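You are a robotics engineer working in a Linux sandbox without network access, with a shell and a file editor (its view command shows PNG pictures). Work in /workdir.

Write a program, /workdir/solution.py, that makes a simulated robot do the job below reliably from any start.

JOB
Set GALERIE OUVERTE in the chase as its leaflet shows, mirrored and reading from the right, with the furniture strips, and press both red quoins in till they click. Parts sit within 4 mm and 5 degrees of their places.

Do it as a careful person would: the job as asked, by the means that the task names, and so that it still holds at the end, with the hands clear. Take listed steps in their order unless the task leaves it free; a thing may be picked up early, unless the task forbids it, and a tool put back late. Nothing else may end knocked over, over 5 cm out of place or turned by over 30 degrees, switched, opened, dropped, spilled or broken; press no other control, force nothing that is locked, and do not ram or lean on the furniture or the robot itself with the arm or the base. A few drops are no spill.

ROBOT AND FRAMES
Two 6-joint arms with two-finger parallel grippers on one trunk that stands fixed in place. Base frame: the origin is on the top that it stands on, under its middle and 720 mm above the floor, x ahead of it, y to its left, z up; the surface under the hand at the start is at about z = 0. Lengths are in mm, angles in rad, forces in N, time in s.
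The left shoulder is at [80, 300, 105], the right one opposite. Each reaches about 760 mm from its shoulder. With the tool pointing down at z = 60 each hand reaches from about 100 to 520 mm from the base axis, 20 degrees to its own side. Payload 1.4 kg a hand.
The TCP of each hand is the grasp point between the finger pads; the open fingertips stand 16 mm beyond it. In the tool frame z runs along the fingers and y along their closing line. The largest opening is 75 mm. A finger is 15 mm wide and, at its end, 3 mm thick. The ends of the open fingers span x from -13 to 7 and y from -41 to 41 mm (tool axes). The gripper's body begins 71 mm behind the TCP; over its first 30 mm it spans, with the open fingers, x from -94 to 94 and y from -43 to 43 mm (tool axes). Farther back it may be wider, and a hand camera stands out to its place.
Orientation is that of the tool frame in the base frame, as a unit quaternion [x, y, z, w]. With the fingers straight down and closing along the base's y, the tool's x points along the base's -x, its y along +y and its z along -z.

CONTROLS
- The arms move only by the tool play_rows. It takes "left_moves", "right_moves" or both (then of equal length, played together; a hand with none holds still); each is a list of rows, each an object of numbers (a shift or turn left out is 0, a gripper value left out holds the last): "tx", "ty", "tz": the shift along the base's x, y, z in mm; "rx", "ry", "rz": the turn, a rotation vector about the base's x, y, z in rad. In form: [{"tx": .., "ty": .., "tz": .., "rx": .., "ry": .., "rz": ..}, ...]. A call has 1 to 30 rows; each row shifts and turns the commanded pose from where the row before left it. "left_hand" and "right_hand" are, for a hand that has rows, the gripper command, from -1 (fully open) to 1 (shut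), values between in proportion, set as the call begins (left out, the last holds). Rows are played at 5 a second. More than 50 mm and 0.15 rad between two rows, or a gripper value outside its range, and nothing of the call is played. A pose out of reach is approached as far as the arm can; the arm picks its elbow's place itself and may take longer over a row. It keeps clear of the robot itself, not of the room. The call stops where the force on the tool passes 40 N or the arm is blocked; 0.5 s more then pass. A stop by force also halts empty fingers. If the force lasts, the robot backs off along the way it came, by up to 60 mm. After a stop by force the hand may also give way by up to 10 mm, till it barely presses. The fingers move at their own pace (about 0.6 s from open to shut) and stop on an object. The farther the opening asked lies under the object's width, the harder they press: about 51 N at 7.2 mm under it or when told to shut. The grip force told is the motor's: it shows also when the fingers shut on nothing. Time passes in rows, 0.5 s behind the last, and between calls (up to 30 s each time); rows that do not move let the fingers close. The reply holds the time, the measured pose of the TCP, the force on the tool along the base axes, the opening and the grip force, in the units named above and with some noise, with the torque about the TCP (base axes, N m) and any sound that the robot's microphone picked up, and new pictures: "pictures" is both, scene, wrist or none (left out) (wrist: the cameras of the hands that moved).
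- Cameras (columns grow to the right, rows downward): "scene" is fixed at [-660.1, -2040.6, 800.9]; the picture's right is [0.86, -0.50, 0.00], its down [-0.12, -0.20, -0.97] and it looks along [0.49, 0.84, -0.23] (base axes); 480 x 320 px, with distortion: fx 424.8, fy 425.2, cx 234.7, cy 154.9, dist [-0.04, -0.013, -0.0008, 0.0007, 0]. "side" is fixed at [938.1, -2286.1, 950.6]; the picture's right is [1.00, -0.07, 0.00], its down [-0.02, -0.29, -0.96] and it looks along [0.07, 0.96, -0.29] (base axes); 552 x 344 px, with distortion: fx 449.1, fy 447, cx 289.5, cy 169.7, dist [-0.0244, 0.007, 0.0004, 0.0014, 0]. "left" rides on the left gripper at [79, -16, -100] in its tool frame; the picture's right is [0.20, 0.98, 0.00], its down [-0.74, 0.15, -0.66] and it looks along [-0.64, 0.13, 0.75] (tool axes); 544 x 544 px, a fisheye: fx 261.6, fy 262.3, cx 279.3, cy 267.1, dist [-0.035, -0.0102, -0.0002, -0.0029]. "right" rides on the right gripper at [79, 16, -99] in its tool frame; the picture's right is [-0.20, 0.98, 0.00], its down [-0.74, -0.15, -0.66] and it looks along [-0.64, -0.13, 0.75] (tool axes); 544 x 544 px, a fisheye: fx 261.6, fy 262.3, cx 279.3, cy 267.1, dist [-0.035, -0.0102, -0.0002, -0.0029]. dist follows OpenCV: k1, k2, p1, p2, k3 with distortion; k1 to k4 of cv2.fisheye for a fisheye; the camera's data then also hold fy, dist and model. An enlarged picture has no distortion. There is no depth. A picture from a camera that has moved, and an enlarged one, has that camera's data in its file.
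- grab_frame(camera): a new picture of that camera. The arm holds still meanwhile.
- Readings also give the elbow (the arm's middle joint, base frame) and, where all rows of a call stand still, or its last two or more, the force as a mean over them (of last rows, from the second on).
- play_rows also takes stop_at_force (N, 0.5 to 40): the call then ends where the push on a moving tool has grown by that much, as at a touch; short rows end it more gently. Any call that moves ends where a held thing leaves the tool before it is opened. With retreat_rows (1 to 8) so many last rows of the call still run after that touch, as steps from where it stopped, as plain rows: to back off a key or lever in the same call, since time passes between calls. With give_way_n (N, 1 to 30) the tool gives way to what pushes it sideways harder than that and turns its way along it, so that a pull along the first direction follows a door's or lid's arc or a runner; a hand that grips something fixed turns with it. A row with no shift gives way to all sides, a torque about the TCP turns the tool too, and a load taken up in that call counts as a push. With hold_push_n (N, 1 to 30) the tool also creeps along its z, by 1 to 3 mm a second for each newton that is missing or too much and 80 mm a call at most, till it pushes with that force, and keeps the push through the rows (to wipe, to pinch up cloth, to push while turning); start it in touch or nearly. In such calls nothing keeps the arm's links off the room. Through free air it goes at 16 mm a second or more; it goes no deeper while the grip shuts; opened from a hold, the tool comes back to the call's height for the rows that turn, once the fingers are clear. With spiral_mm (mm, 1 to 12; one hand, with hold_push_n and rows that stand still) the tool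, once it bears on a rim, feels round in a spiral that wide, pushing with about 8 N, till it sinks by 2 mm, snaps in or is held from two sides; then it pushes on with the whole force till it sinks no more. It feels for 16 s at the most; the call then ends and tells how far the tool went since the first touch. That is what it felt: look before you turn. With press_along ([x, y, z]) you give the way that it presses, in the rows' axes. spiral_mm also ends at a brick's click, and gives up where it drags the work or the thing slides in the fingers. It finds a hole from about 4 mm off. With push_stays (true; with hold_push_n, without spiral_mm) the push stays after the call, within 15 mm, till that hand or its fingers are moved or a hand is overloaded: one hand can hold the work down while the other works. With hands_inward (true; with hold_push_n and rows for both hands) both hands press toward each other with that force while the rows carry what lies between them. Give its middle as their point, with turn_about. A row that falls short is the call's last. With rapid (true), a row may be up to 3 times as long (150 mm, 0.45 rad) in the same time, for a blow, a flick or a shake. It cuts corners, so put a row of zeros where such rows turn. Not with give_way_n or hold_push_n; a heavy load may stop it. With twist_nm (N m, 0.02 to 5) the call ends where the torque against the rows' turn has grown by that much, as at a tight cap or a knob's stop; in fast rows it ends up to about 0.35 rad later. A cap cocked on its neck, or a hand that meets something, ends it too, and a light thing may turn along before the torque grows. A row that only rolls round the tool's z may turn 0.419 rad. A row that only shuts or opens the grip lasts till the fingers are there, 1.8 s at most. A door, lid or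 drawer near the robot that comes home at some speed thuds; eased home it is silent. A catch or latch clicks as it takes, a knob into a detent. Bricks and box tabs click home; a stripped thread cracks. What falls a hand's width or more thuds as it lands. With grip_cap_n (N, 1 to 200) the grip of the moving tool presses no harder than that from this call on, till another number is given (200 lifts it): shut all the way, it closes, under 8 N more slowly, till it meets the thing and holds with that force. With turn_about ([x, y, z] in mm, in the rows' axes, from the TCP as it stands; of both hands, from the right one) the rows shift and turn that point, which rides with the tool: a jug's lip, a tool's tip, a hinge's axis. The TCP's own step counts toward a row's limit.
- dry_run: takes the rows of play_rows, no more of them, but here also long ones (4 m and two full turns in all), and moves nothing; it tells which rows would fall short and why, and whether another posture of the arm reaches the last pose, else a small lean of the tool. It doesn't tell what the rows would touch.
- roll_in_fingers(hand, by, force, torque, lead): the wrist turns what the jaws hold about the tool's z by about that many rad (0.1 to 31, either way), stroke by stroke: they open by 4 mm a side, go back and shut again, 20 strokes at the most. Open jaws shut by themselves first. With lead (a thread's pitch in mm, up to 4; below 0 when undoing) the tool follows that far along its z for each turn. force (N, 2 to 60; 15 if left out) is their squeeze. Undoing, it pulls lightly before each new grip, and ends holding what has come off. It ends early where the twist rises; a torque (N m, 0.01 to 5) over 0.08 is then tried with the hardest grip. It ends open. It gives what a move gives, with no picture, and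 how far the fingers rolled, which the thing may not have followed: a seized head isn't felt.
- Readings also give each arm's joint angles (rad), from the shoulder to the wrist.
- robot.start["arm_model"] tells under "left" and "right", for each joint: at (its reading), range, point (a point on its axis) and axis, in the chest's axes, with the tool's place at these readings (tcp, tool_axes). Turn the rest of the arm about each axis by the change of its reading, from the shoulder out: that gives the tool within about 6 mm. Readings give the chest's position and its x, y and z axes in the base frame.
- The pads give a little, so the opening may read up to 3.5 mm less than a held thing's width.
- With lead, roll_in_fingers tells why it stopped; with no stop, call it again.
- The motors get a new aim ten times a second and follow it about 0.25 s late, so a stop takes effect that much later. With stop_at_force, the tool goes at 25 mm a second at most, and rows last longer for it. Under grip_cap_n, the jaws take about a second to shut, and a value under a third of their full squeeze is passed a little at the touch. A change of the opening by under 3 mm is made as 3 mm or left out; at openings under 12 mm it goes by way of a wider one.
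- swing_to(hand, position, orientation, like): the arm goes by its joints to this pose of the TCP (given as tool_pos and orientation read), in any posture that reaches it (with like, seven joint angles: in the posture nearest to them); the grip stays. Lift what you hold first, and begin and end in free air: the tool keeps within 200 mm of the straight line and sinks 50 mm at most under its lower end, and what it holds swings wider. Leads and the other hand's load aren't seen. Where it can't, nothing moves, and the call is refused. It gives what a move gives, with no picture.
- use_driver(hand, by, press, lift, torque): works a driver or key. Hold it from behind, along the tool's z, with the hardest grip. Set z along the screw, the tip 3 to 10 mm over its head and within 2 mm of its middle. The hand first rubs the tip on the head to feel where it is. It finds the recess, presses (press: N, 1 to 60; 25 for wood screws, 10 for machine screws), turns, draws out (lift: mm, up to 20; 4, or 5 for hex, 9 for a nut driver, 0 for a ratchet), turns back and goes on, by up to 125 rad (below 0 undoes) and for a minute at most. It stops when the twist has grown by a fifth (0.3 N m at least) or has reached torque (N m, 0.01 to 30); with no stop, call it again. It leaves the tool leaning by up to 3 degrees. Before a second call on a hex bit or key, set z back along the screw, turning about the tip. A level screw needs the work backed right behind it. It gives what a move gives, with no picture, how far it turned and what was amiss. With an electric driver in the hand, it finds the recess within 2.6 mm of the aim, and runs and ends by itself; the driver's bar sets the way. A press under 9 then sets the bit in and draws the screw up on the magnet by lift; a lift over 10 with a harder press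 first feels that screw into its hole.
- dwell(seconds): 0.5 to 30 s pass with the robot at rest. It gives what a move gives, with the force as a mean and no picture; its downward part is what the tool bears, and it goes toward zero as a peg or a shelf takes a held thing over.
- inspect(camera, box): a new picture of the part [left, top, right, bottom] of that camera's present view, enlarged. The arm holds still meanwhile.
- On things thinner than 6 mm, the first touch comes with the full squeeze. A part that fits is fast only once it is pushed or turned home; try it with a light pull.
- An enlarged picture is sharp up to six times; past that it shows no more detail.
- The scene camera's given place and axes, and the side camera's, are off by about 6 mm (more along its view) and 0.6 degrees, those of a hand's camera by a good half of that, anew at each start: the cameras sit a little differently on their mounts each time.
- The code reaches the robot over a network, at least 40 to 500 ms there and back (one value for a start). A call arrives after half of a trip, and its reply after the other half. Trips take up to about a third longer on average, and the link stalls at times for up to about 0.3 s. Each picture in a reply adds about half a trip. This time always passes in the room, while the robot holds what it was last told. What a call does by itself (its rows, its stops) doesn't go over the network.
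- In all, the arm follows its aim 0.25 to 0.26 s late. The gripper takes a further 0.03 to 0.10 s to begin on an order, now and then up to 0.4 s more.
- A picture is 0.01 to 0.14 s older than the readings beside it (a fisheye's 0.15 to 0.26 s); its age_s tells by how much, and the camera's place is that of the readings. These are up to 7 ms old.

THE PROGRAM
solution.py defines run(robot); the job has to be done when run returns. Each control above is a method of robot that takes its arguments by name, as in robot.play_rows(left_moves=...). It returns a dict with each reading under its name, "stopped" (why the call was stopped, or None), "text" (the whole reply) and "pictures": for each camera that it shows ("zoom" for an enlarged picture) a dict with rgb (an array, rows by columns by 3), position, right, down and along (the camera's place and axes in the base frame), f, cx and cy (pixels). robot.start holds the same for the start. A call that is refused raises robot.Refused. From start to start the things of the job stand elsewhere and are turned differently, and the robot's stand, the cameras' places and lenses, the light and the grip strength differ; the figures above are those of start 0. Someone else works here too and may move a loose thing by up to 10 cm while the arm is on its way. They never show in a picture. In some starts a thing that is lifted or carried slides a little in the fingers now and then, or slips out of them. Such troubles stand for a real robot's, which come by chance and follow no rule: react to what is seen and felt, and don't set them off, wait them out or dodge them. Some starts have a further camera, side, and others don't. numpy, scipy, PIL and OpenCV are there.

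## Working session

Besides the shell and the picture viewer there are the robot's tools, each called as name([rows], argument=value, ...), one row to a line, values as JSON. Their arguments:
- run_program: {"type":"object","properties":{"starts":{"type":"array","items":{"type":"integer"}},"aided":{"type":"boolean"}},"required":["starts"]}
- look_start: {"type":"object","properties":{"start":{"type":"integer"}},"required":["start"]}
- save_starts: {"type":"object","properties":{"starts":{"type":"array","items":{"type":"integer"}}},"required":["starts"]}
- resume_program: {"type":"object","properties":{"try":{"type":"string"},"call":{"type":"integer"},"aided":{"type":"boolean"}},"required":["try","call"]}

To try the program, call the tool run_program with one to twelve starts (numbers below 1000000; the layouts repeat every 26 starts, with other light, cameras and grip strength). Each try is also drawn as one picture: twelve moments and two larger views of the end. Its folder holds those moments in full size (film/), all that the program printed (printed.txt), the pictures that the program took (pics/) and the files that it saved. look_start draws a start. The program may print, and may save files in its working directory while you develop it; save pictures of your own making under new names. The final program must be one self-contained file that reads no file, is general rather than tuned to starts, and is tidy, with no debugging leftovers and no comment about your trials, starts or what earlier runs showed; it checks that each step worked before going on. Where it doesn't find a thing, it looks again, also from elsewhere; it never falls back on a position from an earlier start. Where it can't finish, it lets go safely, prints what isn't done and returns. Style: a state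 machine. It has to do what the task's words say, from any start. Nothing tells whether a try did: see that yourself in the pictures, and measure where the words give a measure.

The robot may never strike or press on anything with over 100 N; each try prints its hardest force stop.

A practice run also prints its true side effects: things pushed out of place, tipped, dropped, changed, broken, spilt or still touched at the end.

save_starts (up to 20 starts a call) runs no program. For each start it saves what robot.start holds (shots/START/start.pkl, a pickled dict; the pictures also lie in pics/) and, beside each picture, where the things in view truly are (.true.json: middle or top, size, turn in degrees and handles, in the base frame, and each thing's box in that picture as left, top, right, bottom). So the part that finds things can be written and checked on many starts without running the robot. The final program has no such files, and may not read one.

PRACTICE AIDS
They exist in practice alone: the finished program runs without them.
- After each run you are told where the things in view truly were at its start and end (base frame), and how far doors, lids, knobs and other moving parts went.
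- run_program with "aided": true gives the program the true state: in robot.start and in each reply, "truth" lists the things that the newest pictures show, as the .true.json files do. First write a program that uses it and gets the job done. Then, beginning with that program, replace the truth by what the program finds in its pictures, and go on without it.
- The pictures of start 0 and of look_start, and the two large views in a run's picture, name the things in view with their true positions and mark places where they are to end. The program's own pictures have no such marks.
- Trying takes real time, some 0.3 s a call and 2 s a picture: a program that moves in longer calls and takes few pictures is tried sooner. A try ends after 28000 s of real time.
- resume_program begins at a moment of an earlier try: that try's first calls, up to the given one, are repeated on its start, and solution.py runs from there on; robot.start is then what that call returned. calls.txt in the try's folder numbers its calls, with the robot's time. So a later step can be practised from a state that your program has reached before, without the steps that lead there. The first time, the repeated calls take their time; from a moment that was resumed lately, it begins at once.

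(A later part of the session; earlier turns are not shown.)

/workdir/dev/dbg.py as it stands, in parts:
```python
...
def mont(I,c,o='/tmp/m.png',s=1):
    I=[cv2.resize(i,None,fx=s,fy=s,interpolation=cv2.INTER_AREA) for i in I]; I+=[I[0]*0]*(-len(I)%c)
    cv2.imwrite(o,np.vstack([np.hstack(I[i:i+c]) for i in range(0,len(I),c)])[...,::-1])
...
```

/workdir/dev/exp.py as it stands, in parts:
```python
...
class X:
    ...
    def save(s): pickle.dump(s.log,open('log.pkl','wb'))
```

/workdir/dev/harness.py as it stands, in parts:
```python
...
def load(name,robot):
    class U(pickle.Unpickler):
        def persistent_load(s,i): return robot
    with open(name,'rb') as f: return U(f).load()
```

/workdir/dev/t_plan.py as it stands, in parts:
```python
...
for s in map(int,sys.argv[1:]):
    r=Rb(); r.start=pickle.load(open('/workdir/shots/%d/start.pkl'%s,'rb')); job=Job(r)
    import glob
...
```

run_program(starts=[1,2,21])

```text
start 1: the program ran to its end; ended at 746 s after 452 calls; force stops 0; side effects: none; picture: runs/017_start1/film.png
truly, at the start (base frame, mm): iron chase middle [296.0, -156.0, 20.0], turned -89.0 degrees; letter g block middle [242.0, -387.0, 24.0], turned -92.0 degrees; letter a block middle [307.0, 209.0, 24.0], turned -89.0 degrees; letter l block middle [322.0, -385.0, 24.0], turned -86.0 degrees; letter e block middle [402.0, -383.0, 24.0], turned -90.0 degrees; letter r block middle [227.0, 207.0, 24.0], turned -87.0 degrees; letter i block middle [243.0, -447.0, 24.0], turned -91.0 degrees; letter e block middle [385.0, 276.0, 24.0], turned -88.0 degrees; long furniture strip middle [426.0, 57.0, 20.0], turned -89.0 degrees; letter o block middle [320.0, -325.0, 24.0], turned -91.0 degrees; letter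 u block middle [387.0, 211.0, 24.0], turned -88.0 degrees; letter v block middle [225.0, 272.0, 24.0], turned -92.0 degrees; letter e block middle [305.0, 274.0, 24.0], turned -89.0 degrees; letter r block middle [400.0, -323.0, 24.0], turned -86.0 degrees; letter t block middle [240.0, -327.0, 24.0], turned -90.0 degrees; letter e block middle [323.0, -445.0, 24.0], turned -87.0 degrees
truly, at the end (base frame, mm): iron chase middle [298.0, -157.0, 20.0], turned -89.0 degrees; letter g block middle [347.0, -225.0, 27.0], turned -89.0 degrees; letter a block middle [346.0, -193.0, 27.0], turned -89.0 degrees; letter l block middle [346.0, -164.0, 27.0], turned -89.0 degrees; letter e block middle [345.0, -139.0, 27.0], turned -89.0 degrees; letter r block middle [227.0, 207.0, 24.0], turned -87.0 degrees; letter i block middle [344.0, -89.0, 27.0], turned -89.0 degrees; letter e block middle [386.0, 276.0, 24.0], turned -88.0 degrees; long furniture strip middle [432.0, -159.0, 20.0], turned -90.0 degrees; letter o block middle [321.0, -326.0, 24.0], turned -91.0 degrees; letter u block middle [387.0, 211.0, 24.0], turned -88.0 degrees; letter v block middle [226.0, 272.0, 24.0], turned -92.0 degrees; letter e block middle [306.0, 274.0, 24.0], turned -89.0 degrees; letter r block middle [345.0, -112.0, 27.0], turned -89.0 degrees; letter t block middle [241.0, -328.0, 24.0], turned -90.0 degrees; letter e block middle [344.0, -68.0, 27.0], turned -89.0 degrees
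 c420 n 1055 0.89 innov [ 1.8 -0.6 -0.   0.1  0.1  0.1] 0.2s low: []
     held long strip [85.16  0.72  0.33] [-1.7 -0.1  0.1  0.2  0.4  0.2]
    creep  c421(1) r err [ 0.1 -0.5  0.1 -0.3  0.2 -0.1] aim-rd [-0.1  0.5 -0.1] F [ 1.3  1.  -0.3] w 16.0
    creep  c425(4) r err [-0.  -0.5  1.6 -0.2 -0.2 -0.2] aim-rd [ 1.3  2.3 -8.7] F [-0.1  1.5  5.7] w 16.0
    creep  c426(1) r err [-0.3  4.6  3.5  0.6 -0.1  0.2] aim-rd [ 0.4 -4.7 -3.6] F [0.7 4.1 1. ] w 16.0
    creep  c430(4) r err [ 0.1  3.1 15.2  1.3 -0.3 -0.1] aim-rd [  0.8  -9.8 -22.4] F [-1.6  0.8 13.7] w 16.0
SET: the long strip doesn't go in
== RECOVER c430 t712 ('long strip', 8)
== SET c431 t713 ('long strip', 8)
    travel c432(1) r err [-0.3  0.3  0.8  0.6 -0.4  0.1] aim-rd [ 0.2 -0.2 -0.8] F [-4.5 -3.8 -2.2] w 16.0
  look c433 n 1071 0.88 innov [ 1.8 -0.4  0.1  0.1  0.1 -0. ] 0.2s low: ['long strip 101 0.55']
     held long strip [101.83   0.55   0.27] [ 0.7 -0.2  2.5  0.1  0.  -0.1]
    creep  c435(2) r err [-0.1  0.9  0.3  0.4 -0.1  0.2] aim-rd [ 0.6 -0.6 -0.4] F [2.3 1.2 0.1] w 16.0
    creep  c437(2) r err [ 0.1 -0.2  1.1 -0.2 -0.4 -0.2] aim-rd [ 0.6 -0.5 -4.2] F [-1.1 -1.3  1.7] w 16.0
    creep  c438(1) r err [ 0.3  1.3  1.1 -0.3 -0.3 -0.2] aim-rd [-0.2 -1.3 -1.2] F [1.3 1.9 1.5] w 16.0
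    creep  c442(4) r err [ 0.3 -0.3 13.  -0.4 -0.1  0.1] aim-rd [ -0.9   2.1 -19.9] F [-2.1 -2.5 11.2] w 16.0
SET: the long strip doesn't go in
== FINISH c442 t728 ('long strip', 8)
    travel c444(2) r err [-0.   1.3  2.7  0.1 -0.5  0.3] aim-rd [ 0.  -1.2 -2.5] F [3.1 1.5 1. ] w 16.0
  look c445 n 1147 0.84 innov [ 1.8 -0.7 -0.1  0.   0.2  0. ] 2.3s low: ['E 51 0.51']
     held long strip [114.4   1.    1. ] [ 0.4  0.3 -3.1  0.  -0.3 -0. ]
     NEW long strip [ 312. -148.   15.] 2
    creep  c447(2) r err [-1.3 -0.1 -0.5 -0.1  0.3  0.2] aim-rd [ 2.7  0.7 -2.6] F [-3.  -0.6  0.1] w 16.0
    travel c451(2) r err [ 1.7  1.9  0.6 -0.1 -0.1  0.4] aim-rd [-1.5 -1.7 -0.6] F [ 2.3  1.2 -0.5] w 75.0
    travel c452(1) l err [-0.1 -0.6 -0.6  0.   0.   0.1] aim-rd [0.1 0.5 0.6] F [ 0.7  0.  -1.6] w 74.5
RESULT ['the long strip (part 9) is not set', 'the O (part 10) is not set', 'the U (part 11) is not set', 'the V (part 12) is not set', 'the E (part 13) is not set', 'the R (part 14) is not set', 'the T (part 15) is not set', 'the E (part 16) is not set', 'the long strip (part 17) is not set', 'the quoin (part 18) is not set', 'the quoin (part 19) is not set', 'a quoin has not clicked', 'a quoin has not clicked'] t 746

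start 2: the program ran to its end; ended at 668 s after 470 calls; force stops 0; side effects: none; picture: runs/017_start2/film.png
truly, at the start (base frame, mm): iron chase middle [291.0, -131.0, 20.0], turned -87.0 degrees; letter g block middle [242.0, -363.0, 24.0], turned -90.0 degrees; letter a block middle [295.0, 235.0, 24.0], turned -87.0 degrees; letter l block middle [321.0, -360.0, 24.0], turned -84.0 degrees; letter e block middle [401.0, -356.0, 24.0], turned -88.0 degrees; letter r block middle [215.0, 231.0, 24.0], turned -85.0 degrees; letter i block middle [244.0, -423.0, 24.0], turned -89.0 degrees; letter e block middle [372.0, 303.0, 24.0], turned -86.0 degrees; long furniture strip middle [417.0, 85.0, 20.0], turned -87.0 degrees; letter o block middle [319.0, -300.0, 24.0], turned -89.0 degrees; letter u block middle [375.0, 238.0, 24.0], turned -86.0 degrees; letter v block middle [212.0, 296.0, 24.0], turned -90.0 degrees; letter e block middle [292.0, 300.0, 24.0], turned -87.0 degrees; letter r block middle [399.0, -296.0, 24.0], turned -84.0 degrees; letter t block middle [239.0, -303.0, 24.0], turned -88.0 degrees; letter e block middle [324.0, -420.0, 24.0], turned -85.0 degrees
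truly, at the end (base frame, mm): iron chase middle [292.0, -131.0, 20.0], turned -87.0 degrees; letter g block middle [343.0, -199.0, 27.0], turned -87.0 degrees; letter a block middle [341.0, -167.0, 27.0], turned -87.0 degrees; letter l block middle [340.0, -138.0, 27.0], turned -87.0 degrees; letter e block middle [339.0, -113.0, 27.0], turned -87.0 degrees; letter r block middle [215.0, 231.0, 24.0], turned -85.0 degrees; letter i block middle [337.0, -62.0, 27.0], turned -87.0 degrees; letter e block middle [372.0, 303.0, 24.0], turned -86.0 degrees; long furniture strip middle [425.0, -110.0, 20.0], turned -89.0 degrees; letter o block middle [319.0, -300.0, 24.0], turned -89.0 degrees; letter u block middle [375.0, 238.0, 24.0], turned -86.0 degrees; letter v block middle [212.0, 296.0, 24.0], turned -90.0 degrees; letter e block middle [292.0, 300.0, 24.0], turned -87.0 degrees; letter r block middle [338.0, -86.0, 27.0], turned -87.0 degrees; letter t block middle [239.0, -303.0, 24.0], turned -88.0 degrees; letter e block middle [336.0, -42.0, 27.0], turned -87.0 degrees
-rd [-1.3  0.3 -1.4] F [-1.8 -2.1 -1.5] w 15.9
  look c437 n 1046 0.84 innov [-0.1 -1.6  0.2  0.2 -0.1 -0. ] 0.3s low: ['long strip 123 0.43']
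     held long strip [123.16   0.43   0.4 ] [0. 0. 0. 0. 0. 0.]
    creep  c438(1) r err [-0.5  0.4  1.7 -0.5  0.  -0.1] aim-rd [ 0.5 -0.4 -1.6] F [0.8 1.8 0.1] w 15.9
    creep  c442(4) r err [ 0.4 -1.4  1.8 -0.3  0.   0.1] aim-rd [-1.3 -0.8 -8.8] F [-0.2  1.9  4.1] w 15.9
    creep  c443(1) r err [ 1.   3.4  3.  -0.  -0.4 -0.1] aim-rd [-0.9 -3.5 -3. ] F [0.7 2.2 0.4] w 15.9
    creep  c447(4) r err [ 1.7  1.9 15.2  0.4 -0.3 -0.2] aim-rd [ -4.6  -6.8 -22.2] F [-0.9  0.2 12. ] w 15.9
SET: the long strip doesn't go in
== RECOVER c447 t640 ('long strip', 8)
== SET c448 t641 ('long strip', 8)
    travel c449(1) r err [ 1.6 -0.5  0.5  0.3 -0.3 -0.1] aim-rd [-1.5  0.4 -0.4] F [ 0.1 -1.  -1.1] w 15.9
  look c450 n 1038 0.83 innov [-0.3 -1.7  0.   0.2 -0.   0. ] 0.3s low: ['long strip 124 0.41']
     held long strip [124.99   0.41   0.37] [0. 0. 0. 0. 0. 0.]
    creep  c451(1) r err [ 1.   0.4  0.9 -0.3  0.  -0.2] aim-rd [-1.  -0.4 -0.8] F [1.1 2.5 0.3] w 15.9
    creep  c455(4) r err [ 0.5  0.1  1.9  0.  -0.3  0.3] aim-rd [-2.8 -1.7 -8.9] F [-0.9  1.1  3.3] w 15.9
    creep  c456(1) r err [ 2.7  3.3  3.   0.3 -0.7  0. ] aim-rd [-2.6 -3.4 -3. ] F [1.4 3.3 0.7] w 15.9
    creep  c460(4) r err [ 2.6  1.7 15.1  0.9 -1.  -0.1] aim-rd [ -8.4  -7.9 -22.2] F [ 0.1  0.1 10.8] w 15.9
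SET: the long strip doesn't go in
== FINISH c460 t654 ('long strip', 8)
    travel c462(2) r err [ 0.7  0.2  1.   0.2 -0.5 -0.1] aim-rd [-0.6 -0.2 -0.9] F [-3.2 -1.4 -1.5] w 15.9
  look c463 n 1248 0.87 innov [-0.8  0.5 -0.3  0.1 -0.1  0.3] 0.2s low: []
     held long strip [157.05   0.78   0.77] [-1.2 -0.3  0.7  0.1  0.1  0.2]
    creep  c465(2) r err [ 0.4 -1.6 -0.2 -0.1 -0.1 -0.3] aim-rd [ 0.1 -0.2 -3.3] F [-0.7 -0.7  0. ] w 15.9
    travel c469(2) r err [ 1.4  1.9  1.5  0.  -0.5  0.4] aim-rd [-1.2 -1.7 -1.3] F [2.3 0.9 0.9] w 74.8
    travel c470(1) l err [-0.4 -1.3 -0.4  0.  -0.  -0.2] aim-rd [0.4 1.2 0.4] F [-1.6 -0.5 -1.8] w 74.5
RESULT ['the long strip (part 9) is not set', 'the O (part 10) is not set', 'the U (part 11) is not set', 'the V (part 12) is not set', 'the E (part 13) is not set', 'the R (part 14) is not set', 'the T (part 15) is not set', 'the E (part 16) is not set', 'the long strip (part 17) is not set', 'the quoin (part 18) is not set', 'the quoin (part 19) is not set', 'a quoin has not clicked', 'a quoin has not clicked'] t 668

start 21: the program ran to its end; ended at 15 s after 10 calls; force stops 0; side effects: none; picture: runs/017_start21/film.png
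truly, at the start (base frame, mm): iron chase middle [282.0, -156.0, 20.0], turned -90.0 degrees; letter g block middle [221.0, -385.0, 24.0], turned -93.0 degrees; letter a block middle [305.0, 209.0, 24.0], turned -90.0 degrees; letter l block middle [301.0, -386.0, 24.0], turned -87.0 degrees; letter e block middle [381.0, -386.0, 24.0], turned -91.0 degrees; letter r block middle [225.0, 210.0, 24.0], turned -88.0 degrees; letter i block middle [221.0, -445.0, 24.0], turned -92.0 degrees; letter e block middle [385.0, 274.0, 24.0], turned -89.0 degrees; long furniture strip middle [419.0, 53.0, 20.0], turned -90.0 degrees; letter o block middle [301.0, -326.0, 24.0], turned -92.0 degrees; letter u block middle [385.0, 209.0, 24.0], turned -89.0 degrees; letter v block middle [225.0, 275.0, 24.0], turned -93.0 degrees; letter e block middle [305.0, 274.0, 24.0], turned -90.0 degrees; letter r block middle [381.0, -326.0, 24.0], turned -87.0 degrees; letter t block middle [221.0, -325.0, 24.0], turned -91.0 degrees; letter e block middle [301.0, -446.0, 24.0], turned -88.0 degrees
truly, at the end (base frame, mm): iron chase middle [282.0, -156.0, 20.0], turned -90.0 degrees; letter g block middle [221.0, -385.0, 24.0], turned -93.0 degrees; letter a block middle [305.0, 209.0, 24.0], turned -90.0 degrees; letter l block middle [301.0, -386.0, 24.0], turned -87.0 degrees; letter e block middle [381.0, -386.0, 24.0], turned -91.0 degrees; letter r block middle [225.0, 210.0, 24.0], turned -88.0 degrees; letter i block middle [221.0, -445.0, 24.0], turned -92.0 degrees; letter e block middle [385.0, 274.0, 24.0], turned -89.0 degrees; long furniture strip middle [419.0, 53.0, 20.0], turned -90.0 degrees; letter o block middle [301.0, -326.0, 24.0], turned -92.0 degrees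; letter u block middle [385.0, 209.0, 24.0], turned -89.0 degrees; letter v block middle [225.0, 275.0, 24.0], turned -93.0 degrees; letter e block middle [305.0, 274.0, 24.0], turned -90.0 degrees; letter r block middle [381.0, -326.0, 24.0], turned -87.0 degrees; letter t block middle [221.0, -325.0, 24.0], turned -91.0 degrees; letter e block middle [301.0, -446.0, 24.0], turned -88.0 degrees
== FIND_BOARD c0 t0 
    travel c1(1) r err [-0.3  1.5 -0.7  0.1  0.3 -0.2] aim-rd [ 0.2 -1.1  0.5] F [ 2.1 -0.2  1.3] w 75.0
    travel c3(1) r err [-1.1  0.3  0.6  0.  -0.1 -0.2] aim-rd [ 0.8 -0.2 -0.5] F [-1.1  0.8 -2.1] w 75.0
    travel c5(1) r err [-0.6 -1.2  0.2 -0.  -0.4  0.1] aim-rd [ 0.5  1.  -0.2] F [-2.5  0.1  0.1] w 75.0
    travel c7(1) r err [ 1.3  0.   0.  -0.1  0.1  0.3] aim-rd [-1.1  0.   0. ] F [ 2.9 -0.1  0.5] w 75.0
FIND_BOARD: the board is not to be seen
== FINISH c8 t9 
    travel c9(1) r err [ 1.9  1.4 -0.6  0.2 -0.1 -0.2] aim-rd [-1.6 -1.2  0.5] F [2.6 0.5 0.6] w 75.0
    travel c10(1) l err [-0.3  0.4 -0.7 -0.   0.3  0.6] aim-rd [ 0.2 -0.3  0.5] F [0.7 0.4 0.5] w 75.0
RESULT ['the short strip (part 1) is not set', 'the G (part 2) is not set', 'the A (part 3) is not set', 'the L (part 4) is not set', 'the E (part 5) is not set', 'the R (part 6) is not set', 'the I (part 7) is not set', 'the E (part 8) is not set', 'the long strip (part 9) is not set', 'the O (part 10) is not set', 'the U (part 11) is not set', 'the V (part 12) is not set', 'the E (part 13) is not set', 'the R (part 14) is not set', 'the T (part 15) is not set', 'the E (part 16) is not set', 'the long strip (part 17) is not set', 'the quoin (part 18) is not set', 'the quoin (part 19) is not set', 'a quoin has not clicked', 'a quoin has not clicked'] t 15
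```

```bash
cd /workdir/runs; for s in 1 2; do echo "=== $s"; grep -E "^[A-Z_]+:|GONE|!!|off slot|route|held long" 017_start$s/printed.txt | cut -c1-130 | head -48; done
```

```text
=== 1
   route left short strip [466. 177.] toolyaw -88 open 39.00000000000003 ('aside', array([322.,  13.]), 90) 0.2s
   route right short strip [321.  13.] toolyaw 0 open 39.00000000000003 chase 0.0s
   off slot [-0.2  8.5  0.  -0.   0.  -0.3]
   off slot [ 0.2  0.3  0.  -0.   0.   0.2]
   route right G [ 239. -389.] toolyaw 89 open 64.0 chase 0.0s
   off slot [-6.5  0.4  0.  -0.  -0.   0.3]
   off slot [ 0.3  0.1  0.  -0.   0.   0.1]
   route left A [301. 210.] toolyaw -88 open 64.0 ('aside', array([321.,  38.]), 45) 0.5s
   route right A [321.  40.] toolyaw 135 open 64.0 chase 0.0s
   off slot [-7.3  0.7  0.   0.  -0.   0.5]
   off slot [0.2 0.8 0.  0.  0.  0.3]
   route right L [ 319. -386.] toolyaw 95 open 64.0 chase 0.0s
   off slot [-6.7  1.1  0.   0.   0.   0.3]
   off slot [0.2 0.6 0.  0.  0.  0.6]
   route right E [ 399. -384.] toolyaw 91 open 64.0 chase 0.0s
   off slot [-8.2  1.1  0.   0.   0.   0.1]
   off slot [0.1 0.8 0.  0.  0.  0.7]
   route right R [ 397. -324.] toolyaw 95 open 64.0 chase 0.0s
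   off slot [-8.1  0.5  0.   0.   0.   0.1]
   off slot [0.1 0.5 0.  0.  0.  0.2]
   route right I [ 240. -449.] toolyaw -90 open 64.0 ('aside', array([ 259., -389.]), 0) 0.1s
   route right I [ 259. -389.] toolyaw 90 open 64.0 chase 0.0s
   off slot [-9.1  0.7  0.   0.   0.   0.4]
   off slot [ 0.2  0.7  0.   0.   0.  -0. ]
   route right E [ 321. -446.] toolyaw 94 open 64.0 chase 0.0s
   off slot [-8.1  0.3  0.   0.   0.   0.1]
   off slot [0.1 0.3 0.  0.  0.  0.1]
   route right long strip [ 428. -173.] toolyaw 92 open 39.00000000000004 chase 0.0s
     held long strip [147.04   0.7    0.69] [-0.4 -0.4  1.7  0.1 -0.1 -0.2]
   off slot [-10.4   0.7   0.    0.    0.   -0.2]
   route left long strip [421.  58.] toolyaw -88 open 39.00000000000004 ('aside', array([371.,  40.]), 45) 0.4s
     held long strip [115.65   1.     1.  ] [-0.6  0.7  0.9 -1.7  0.3  0.1]
   route right long strip [371.  40.] toolyaw 135 open 39.00000000000004 chase 0.0s
     held long strip [137.77   0.58   0.55] [-1.2 -0.2  0.6  0.2 -0.5 -0.1]
SET: the long strip doesn't go in
     held long strip [143.56   0.63   0.61] [-0.5 -0.1 -0.2  0.1  0.9 -0. ]
SET: the long strip doesn't go in
     held long strip [116.35   0.55   0.53] [-0.4 -0.1  0.5  0.1  0.6 -0.1]
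SET: the long strip doesn't go in
     held long strip [147.53   0.66   0.65] [ 0.5  0.  -0.5  0.   0.5  0. ]
SET: the long strip doesn't go in
     held long strip [147.34   0.62   0.61] [ 1.1  0.  -0.6  0.1  0.2 -0.1]
     GONE long strip [ 312. -146.   15.] [32.63  0.16  0.06]
SET: the long strip doesn't go in
     held long strip [134.03   0.6    0.58] [ 0.1  0.  -0.1  0.2 -0.2  0.1]
SET: the long strip doesn't go in
     held long strip [126.22   0.65   0.63] [-1.  -0.1  0.3  0.2 -0.2  0. ]
SET: the long strip doesn't go in
=== 2
   route left short strip [473. 200.] toolyaw -89 open 39.00000000000003 ('aside', array([327.,  37.]), 90) 0.2s
   route right short strip [326.  38.] toolyaw 0 open 39.00000000000003 chase 0.0s
   off slot [-0.2  8.7  0.   0.  -0.  -0.8]
   off slot [-0.1  0.1  0.   0.  -0.   0.1]
   route right G [ 239. -364.] toolyaw 88 open 64.0 chase 0.0s
   off slot [-8.9  0.2  0.   0.  -0.  -0.5]
   off slot [ 0.2 -0.   0.   0.  -0.   0. ]
   route left A [308. 233.] toolyaw -89 open 64.0 ('aside', array([327.,  37.]), 0) 0.2s
   route right A [327.  37.] toolyaw 90 open 64.0 chase 0.0s
   off slot [-9.1  4.1  0.   0.  -0.  -0.6]
   off slot [-8.9 -0.3  0.   0.  -0.   0.3]
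   off slot [-0.1  1.2  0.   0.  -0.   0.3]
   route right L [ 320. -363.] toolyaw 94 open 64.0 chase 0.0s
   off slot [-10.2   2.    0.    0.   -0.    0.7]
   off slot [ 0.1  1.1  0.   0.  -0.  -0.2]
   route right E [ 400. -360.] toolyaw 90 open 64.0 chase 0.0s
   off slot [-9.3  2.7  0.   0.  -0.  -0.2]
   off slot [ 0.1  2.4  0.   0.  -0.   0.2]
   route right R [ 398. -300.] toolyaw 94 open 64.0 chase 0.0s
   off slot [-10.7   0.8   0.    0.   -0.    0.4]
   off slot [ 0.2  0.6  0.   0.  -0.  -0.2]
   route right I [ 239. -423.] toolyaw 89 open 64.0 chase 0.0s
   off slot [-10.    1.1   0.    0.   -0.    0.6]
   off slot [ 0.2  0.8  0.   0.  -0.   0.3]
   route right E [ 320. -422.] toolyaw 93 open 64.0 chase 0.0s
   off slot [-11.2   1.5   0.    0.   -0.    0.2]
   off slot [ 0.1  0.5  0.   0.  -0.   0. ]
   route right long strip [ 430. -149.] toolyaw 91 open 39.00000000000004 chase 0.0s
     held long strip [137.55   0.59   0.57] [-2.  -0.2  1.4  0.2 -0.4  0.3]
   off slot [-10.6   0.7   0.    0.   -0.   -0.1]
   route left long strip [426.  81.] toolyaw -89 open 39.00000000000004 ('aside', array([377.,  38.]), 45) 0.4s
     held long strip [144.23   0.79   0.78] [-1.7  0.5  1.  -1.1  0.2  0.1]
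   route right long strip [378.  39.] toolyaw 135 open 39.00000000000004 chase 0.0s
     held long strip [110.06   0.36   0.33] [0. 0. 0. 0. 0. 0.]
SET: the long strip doesn't go in
     held long strip [118.1    0.38   0.34] [0. 0. 0. 0. 0. 0.]
SET: the long strip doesn't go in
     held long strip [113.93   0.4    0.37] [0. 0. 0. 0. 0. 0.]
SET: the long strip doesn't go in
     held long strip [125.05   0.43   0.4 ] [0. 0. 0. 0. 0. 0.]
SET: the long strip doesn't go in
     held long strip [118.49   0.39   0.36] [0. 0. 0. 0. 0. 0.]
SET: the long strip doesn't go in
     held long strip [114.46   0.37   0.33] [0. 0. 0. 0. 0. 0.]
SET: the long strip doesn't go in
     held long strip [121.41   0.37   0.33] [0. 0. 0. 0. 0. 0.]
SET: the long strip doesn't go in
     held long strip [114.44   0.4    0.36] [0. 0. 0. 0. 0. 0.]
```

```bash
cd /workdir/runs && for s in 1 2; do echo "=== $s"; grep -n -A34 -m1 "route right long strip" 017_start$s/printed.txt | cut -c1-150 | sed -n 7,30p; done
```

```text
=== 1
307-== SET c254 t457 ('long strip', 8)
308-    travel c256(2) r err [ 2.3 -0.4  0.4 -0.2  0.3 -0. ] aim-rd [-2.   0.5 -0.2] F [1.4 0.9 1.3] w 16.0
309-  look c257 n 1127 0.90 innov [ 1.8 -1.8 -0.2 -0.2  0.1 -0.2] 0.3s low: []
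310-     held long strip [147.04   0.7    0.69] [-0.4 -0.4  1.7  0.1 -0.1 -0.2]
311-    creep  c258(1) r err [ 0.6  0.1  0.7 -0.6  0.  -0. ] aim-rd [-0.6 -0.1 -0.7] F [4.1 4.3 1. ] w 16.0
312-    creep  c260(2) r err [-0.2  0.8 -0.8  0.3  0.1 -0.1] aim-rd [-0.8 -0.9 -3.4] F [-5.5 -3.  -1.1] w 16.0
313-    creep  c261(1) r err [ 1.6  2.7  0.9  0.2 -0.1 -0.1] aim-rd [-1.6 -2.7 -1. ] F [2.1 2.3 0.5] w 16.0
314-    creep  c262(1) r err [ 0.9  1.8  2.8  0.8 -0.1 -0.1] aim-rd [-1.  -1.7 -3. ] F [ 0.2 -0.3  0.1] w 16.0
315-== CHECK c264 t472 ('long strip', 8)
316-  look c265 n 1146 0.93 innov [ 1.8  0.3  0.   0.2 -0.2  0.1] 0.3s low: []
317-     unsure long strip [144.52   0.86   0.85] [-2.   0.9  2.2 -1.7 -1.9 -0.4]
318-   off slot [-10.4   0.7   0.    0.    0.   -0.2]
319-== PUSH c265 t472 ('long strip', 8)
320-    travel c266(1) r err [0.1 0.1 1.6 0.  0.2 0.1] aim-rd [-0.1 -0.1 -1.4] F [1.5 0.7 1.4] w 0.0
321-    creep  c268(2) r err [-0.1 -0.2 -0.3 -0.3  0.   0.1] aim-rd [-0.7 -0.7 -4.2] F [ 2.  -0.4  1.2] w 0.0
322-    creep  c269(1) r err [-2.8  0.2  2.  -0.   0.1 -0.2] aim-rd [ 2.8 -0.2 -2. ] F [-3.2  0.1 -1. ] w 0.0
323-    creep  c270(1) r err [ 0.3 -0.5  1.5 -0.1  0.1 -0.2] aim-rd [-0.3  0.6 -1.5] F [2.8 1.1 0.1] w 0.0
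324-== CHECK c271 t483 ('long strip', 8)
325-  look c272 n 1135 0.93 innov [ 2.1 -0.7 -0.1  0.1 -0.  -0.1] 0.3s low: ['long strip 67 0.48']
326-     unsure long strip [67.47  0.48  0.48] [0. 0. 0. 0. 0. 0.]
327-== CHOOSE c272 t483 
328-   route left long strip [421.  58.] toolyaw -88 open 39.00000000000004 ('aside', array([371.,  40.]), 45) 0.4s
329-== PICK c272 t483 ('long strip', 8)
330-    travel c273(1) r err [ 2.2  1.8  2.8 -0.1 -0.5  0.3] aim-rd [-1.9 -1.6 -2.5] F [1.  1.  0.2] w 0.0
=== 2
319-== SET c265 t416 ('long strip', 8)
320-    travel c267(2) r err [ 0.4 -1.8  0.2 -0.4  0.2  0.1] aim-rd [-0.4  1.6 -0.2] F [-2.2 -4.4 -1. ] w 15.9
321-  look c268 n 1078 0.85 innov [ 0.2 -2.8  0.3  0.2  0.1 -0.1] 0.3s low: ['long strip 137 0.59']
322-     held long strip [137.55   0.59   0.57] [-2.  -0.2  1.4  0.2 -0.4  0.3]
323-    creep  c269(1) r err [ 0.3  0.1  0.4 -0.2 -0.2 -0.2] aim-rd [-0.3 -0.1 -0.4] F [ 2.4  3.3 -0.3] w 15.9
324-    creep  c271(2) r err [ 0.1  1.1 -1.1 -0.2 -0.   0.3] aim-rd [-1.  -1.2 -2.5] F [5.8 3.9 1.5] w 15.9
325-    creep  c272(1) r err [ 1.7  4.3  0.3  0.5 -0.2  0.1] aim-rd [-1.5 -4.3 -0.4] F [ 1.2  3.4 -0.2] w 15.9
326-    creep  c275(3) r err [ 1.2  2.5  0.9  0.5 -0.3 -0.1] aim-rd [-3.3 -8.2 -4.4] F [0.  1.2 1.6] w 15.9
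327-== CHECK c277 t432 ('long strip', 8)
328-  look c278 n 1147 0.86 innov [-0.3 -0.2 -0.5  0.3 -0.   0.2] 0.2s low: []
329-     unsure long strip [169.84   0.62   0.61] [-3.4 -0.2 -0.4  0.3  1.6  0. ]
330-   off slot [-10.6   0.7   0.    0.   -0.   -0.1]
331-== PUSH c278 t432 ('long strip', 8)
332-    travel c279(1) r err [ 1.  -0.4  1.9 -0.2  0.1  0.1] aim-rd [-1.   0.4 -1.7] F [ 3.3  1.7 -1.2] w 0.0
333-    creep  c281(2) r err [-0.5 -1.1 -1.4 -0.1 -0.   0.1] aim-rd [-1.6  0.6 -2.5] F [1.8 0.3 1.5] w 0.0
334-    creep  c282(1) r err [-0.9  0.5  2.2  0.1 -0.1 -0. ] aim-rd [ 0.9 -0.5 -2.2] F [-3.4 -1.9 -0.3] w 0.0
335-    creep  c283(1) r err [ 2.4  0.7  1.2 -0.   0.   0.1] aim-rd [-2.4 -0.7 -1.2] F [6.9 4.6 0.8] w 0.0
336-== CHECK c284 t440 ('long strip', 8)
337-  look c285 n 1097 0.86 innov [ 0.6 -2.4  1.3  0.1  0.  -0.1] 0.3s low: ['long strip 55 0.42']
338-     unsure long strip [55.34  0.42  0.42] [0. 0. 0. 0. 0. 0.]
339-== CHOOSE c285 t440 
340-   route left long strip [426.  81.] toolyaw -89 open 39.00000000000004 ('aside', array([377.,  38.]), 45) 0.4s
341-== PICK c285 t440 ('long strip', 8)
342-    travel c286(1) r err [ 3.1  1.7  1.5  0.1 -0.5  0.2] aim-rd [-2.7 -1.6 -1.4] F [1.9 0.6 1.3] w 0.0
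```

```bash
cd /workdir/runs && python3 - <<'EOF'
from PIL import Image
fs=['017_start1/v272.jpg','017_start2/v285.jpg','017_start2/v437.jpg','017_start21/pics/'+sorted(__import__('os').listdir('017_start21/pics'))[-1]]
import glob
fs[3]=sorted(glob.glob('017_start21/pics/*right.png'))[1]
M=Image.new('RGB',(1700,1700))
for k,f in enumerate(fs):
    i=Image.open(f).convert('RGB')
    if k==3: i=i.rotate(180)
    M.paste(i.resize((850,850),Image.LANCZOS),(850*(k%2),850*(k//2)))
M.save('/tmp/m.png'); print(fs)
EOF
```

```text
['017_start1/v272.jpg', '017_start2/v285.jpg', '017_start2/v437.jpg', '017_start21/pics/002_right.png']
```

View /tmp/m.png

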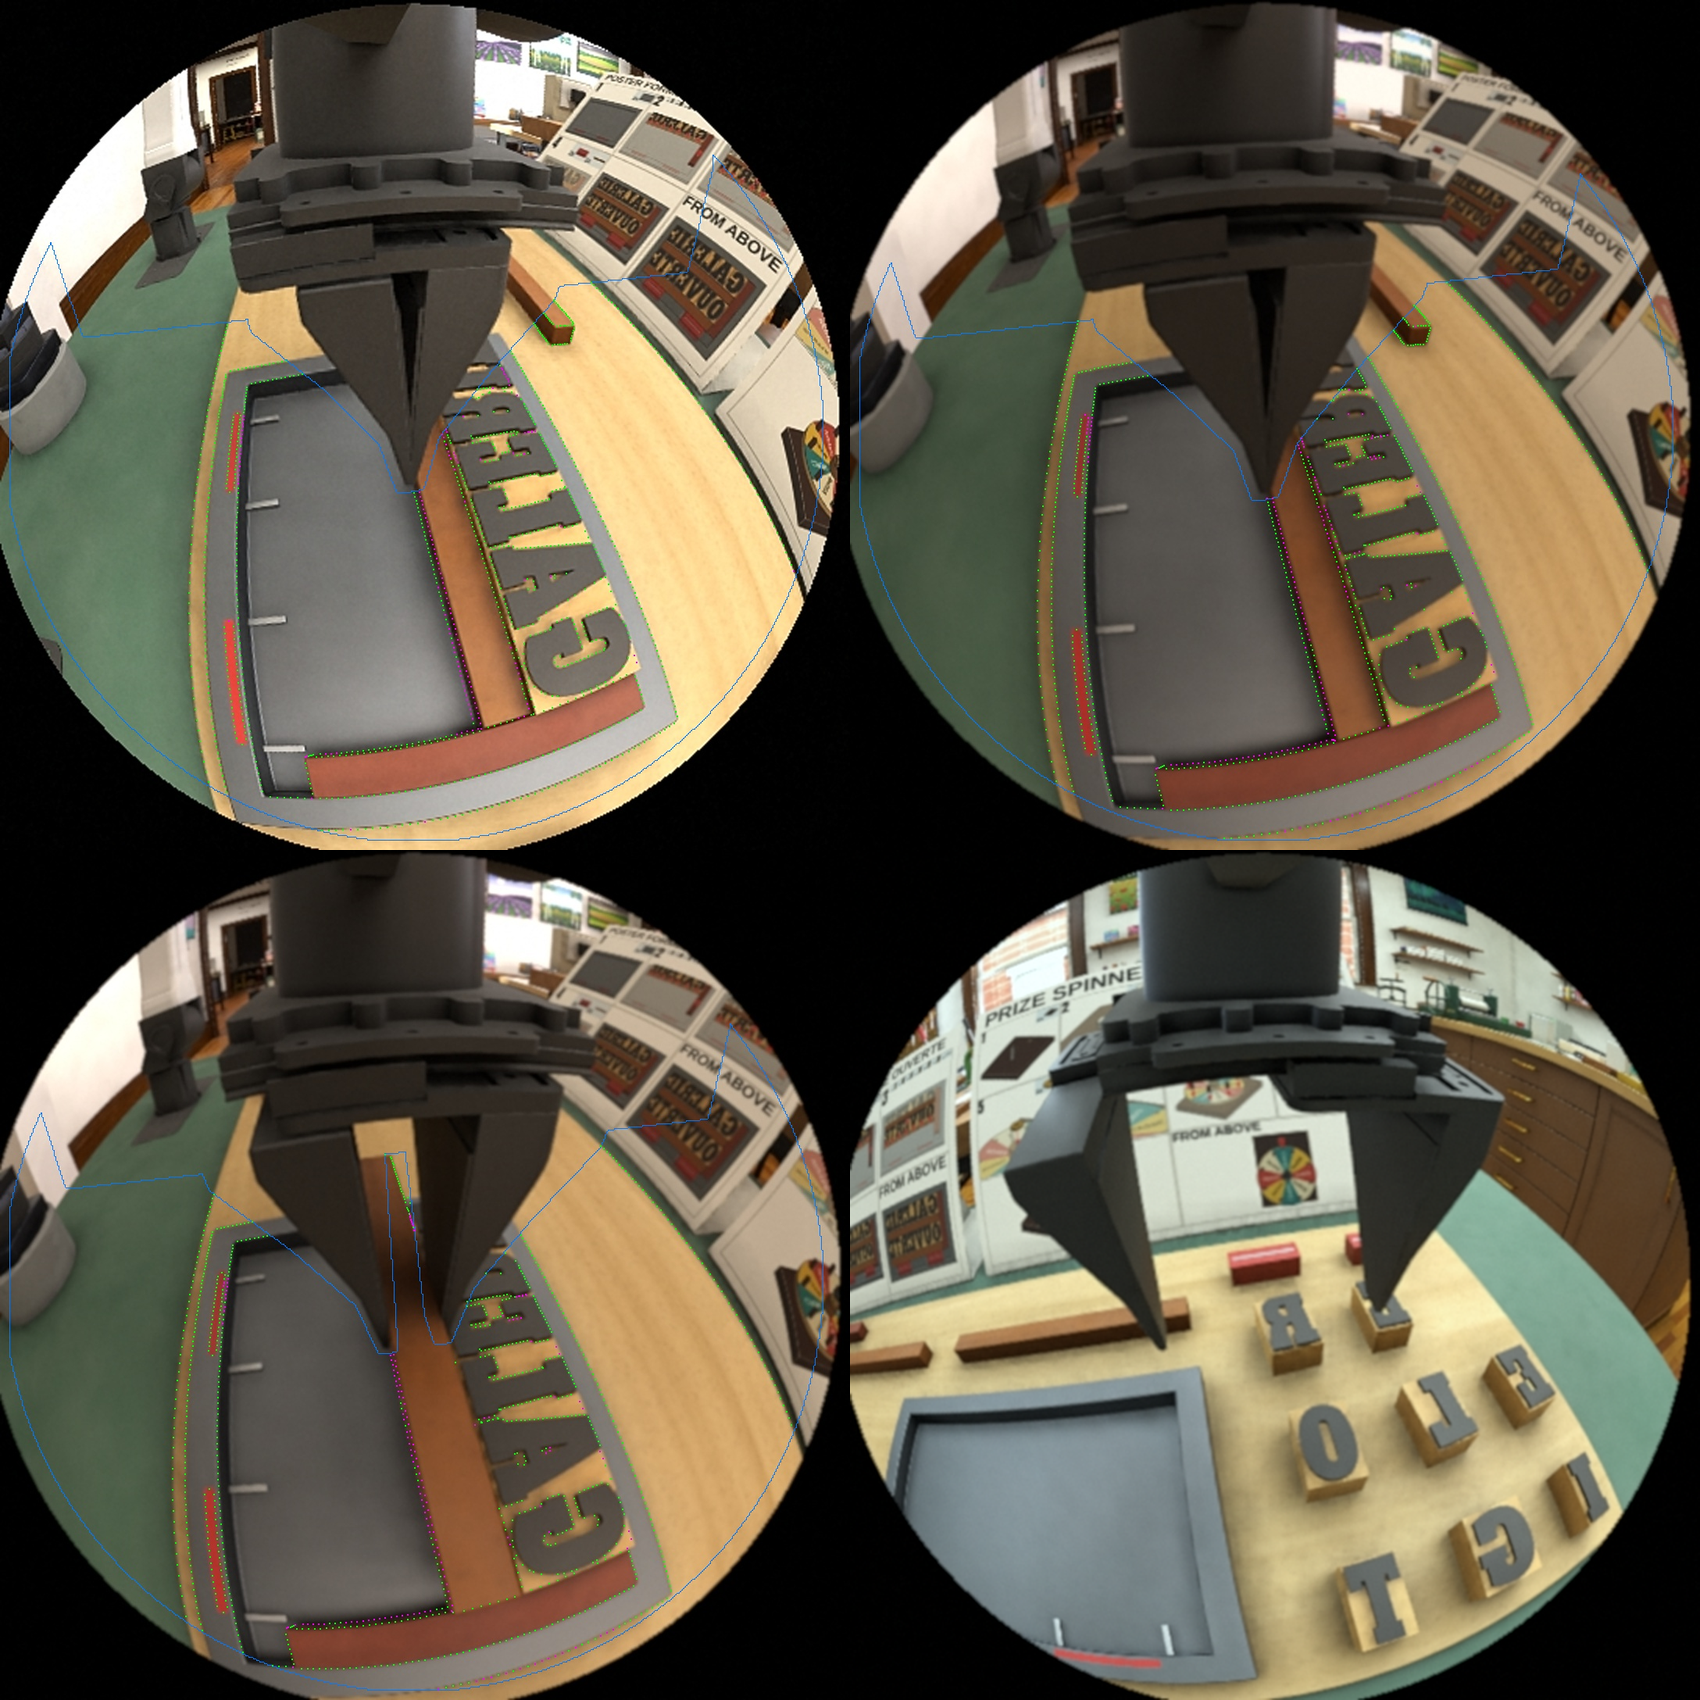

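```bash
cd /workdir/dev && cat > /tmp/mm.py <<'EOF'
from dbg import *
I=[]
for s in range(28):
    st=pickle.load(open('/workdir/shots/%d/start.pkl'%s,'rb'))
    for h in('right','left'):
        im=st['pictures'][h]['rgb'][::-1,::-1][200:,:].copy(); cv2.putText(im,'%d%s'%(s,h[0]),(5,330),0,1.2,(255,255,0),2); I.append(im)
mont(I,8,s=0.42)
EOF
PYTHONPATH=. python3 /tmp/mm.py
```

```text
Traceback (most recent call last):
  File "/tmp/mm.py", line 1, in <module>
    from dbg import *
  File "/workdir/dev/dbg.py", line 2, in <module>
    import main as M
  File "/workdir/dev/main.py", line 15, in <module>
    import cv2
ModuleNotFoundError: No module named 'cv2'
```

View /tmp/m.png

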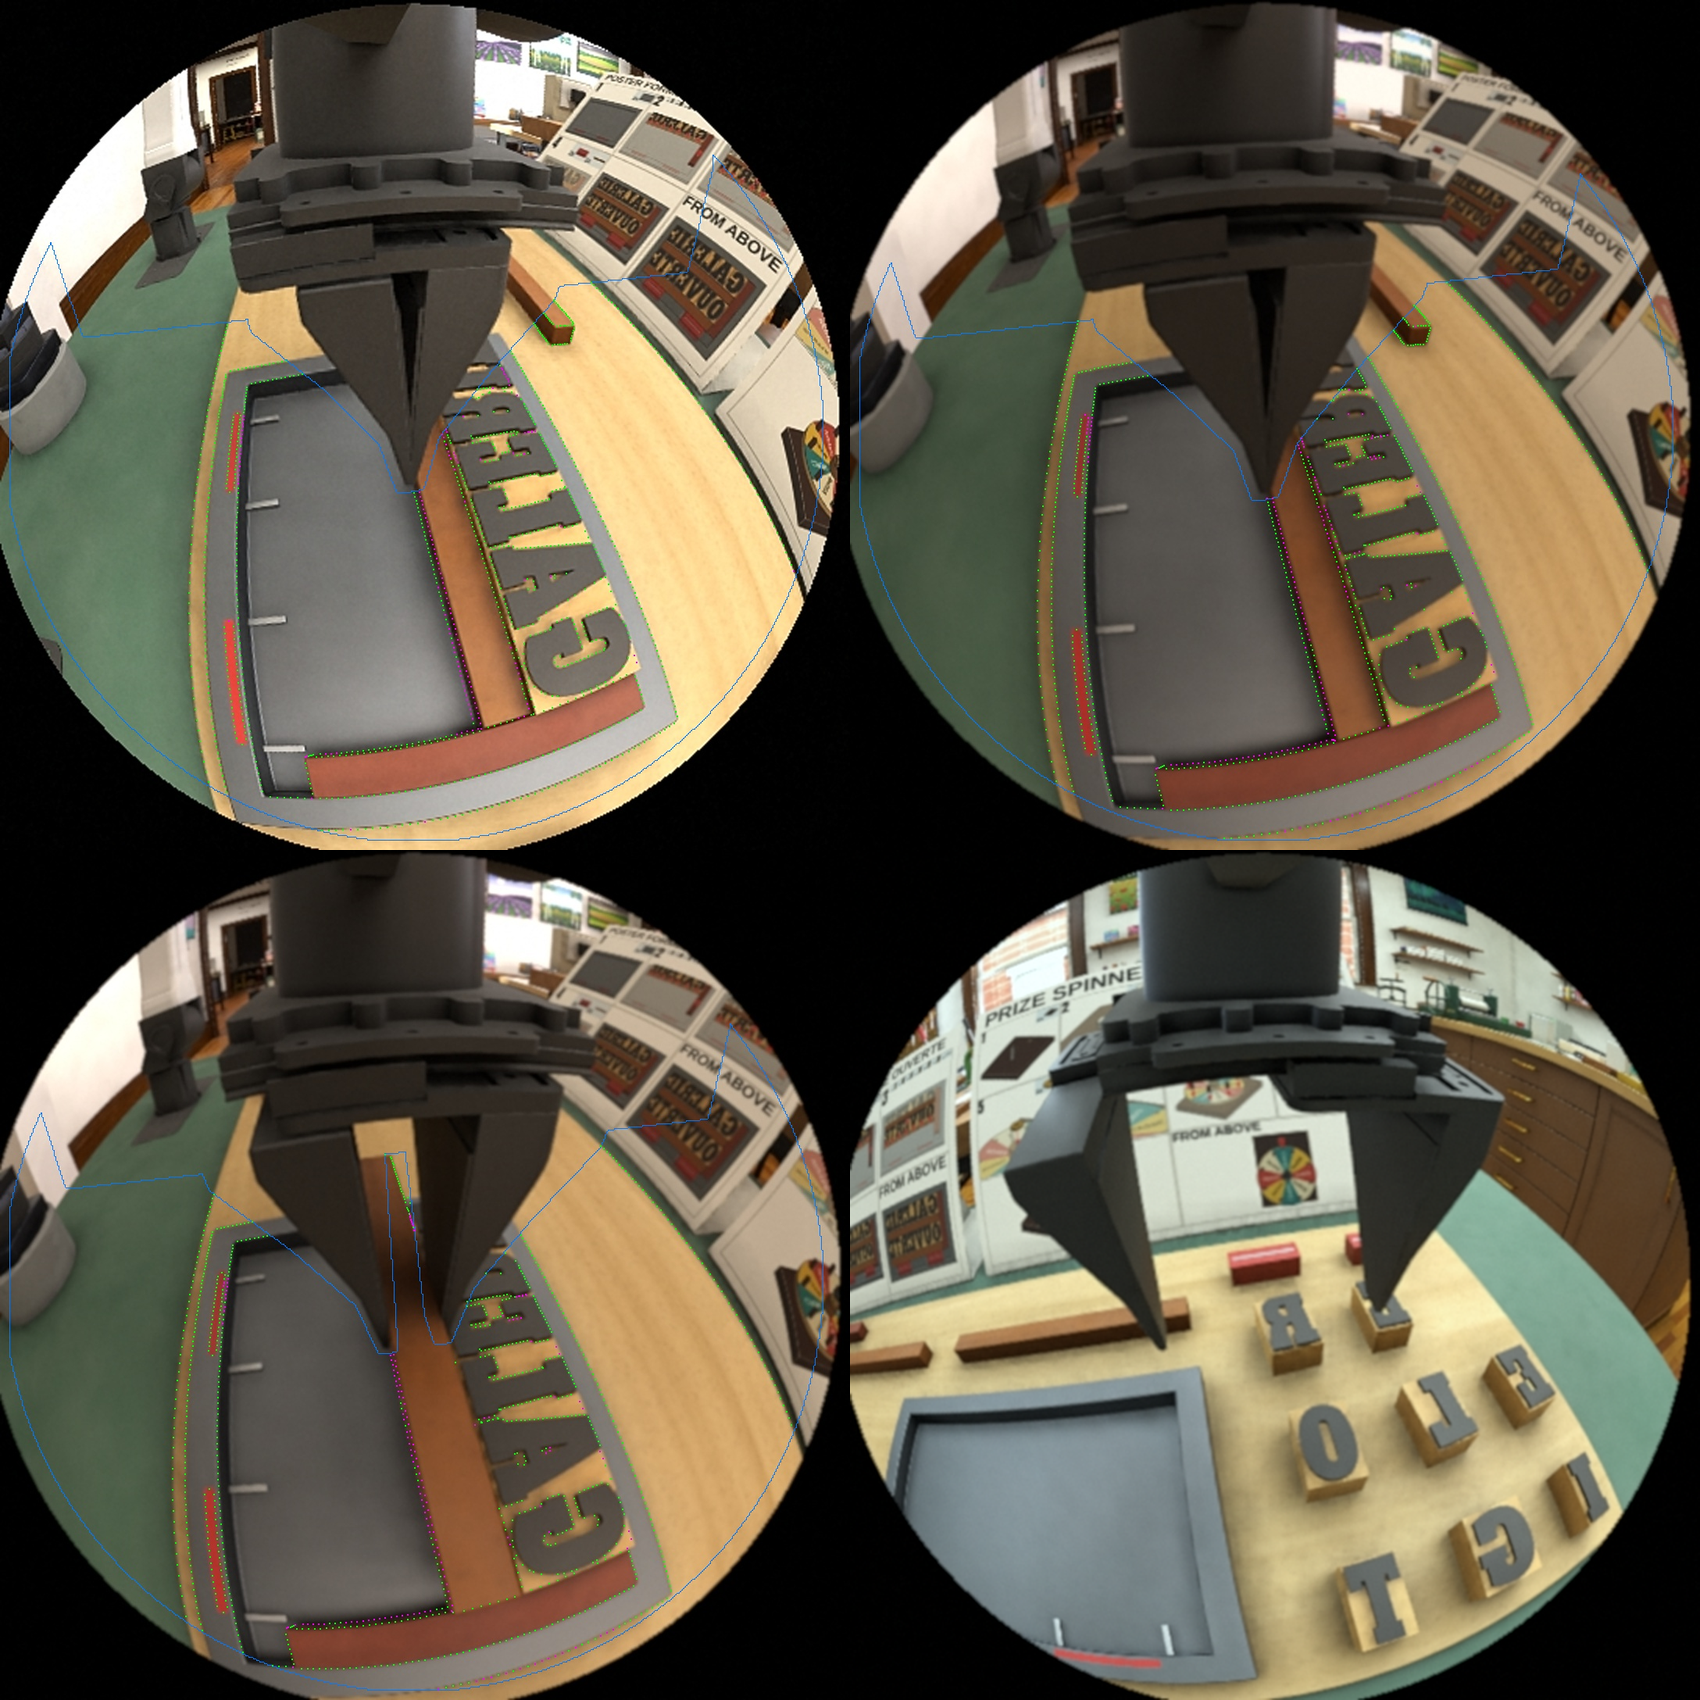

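```bash
cd /workdir/dev && cp /tmp/mm.py t_mm.py && python3 t_mm.py && echo ok
```

```text
ok
```

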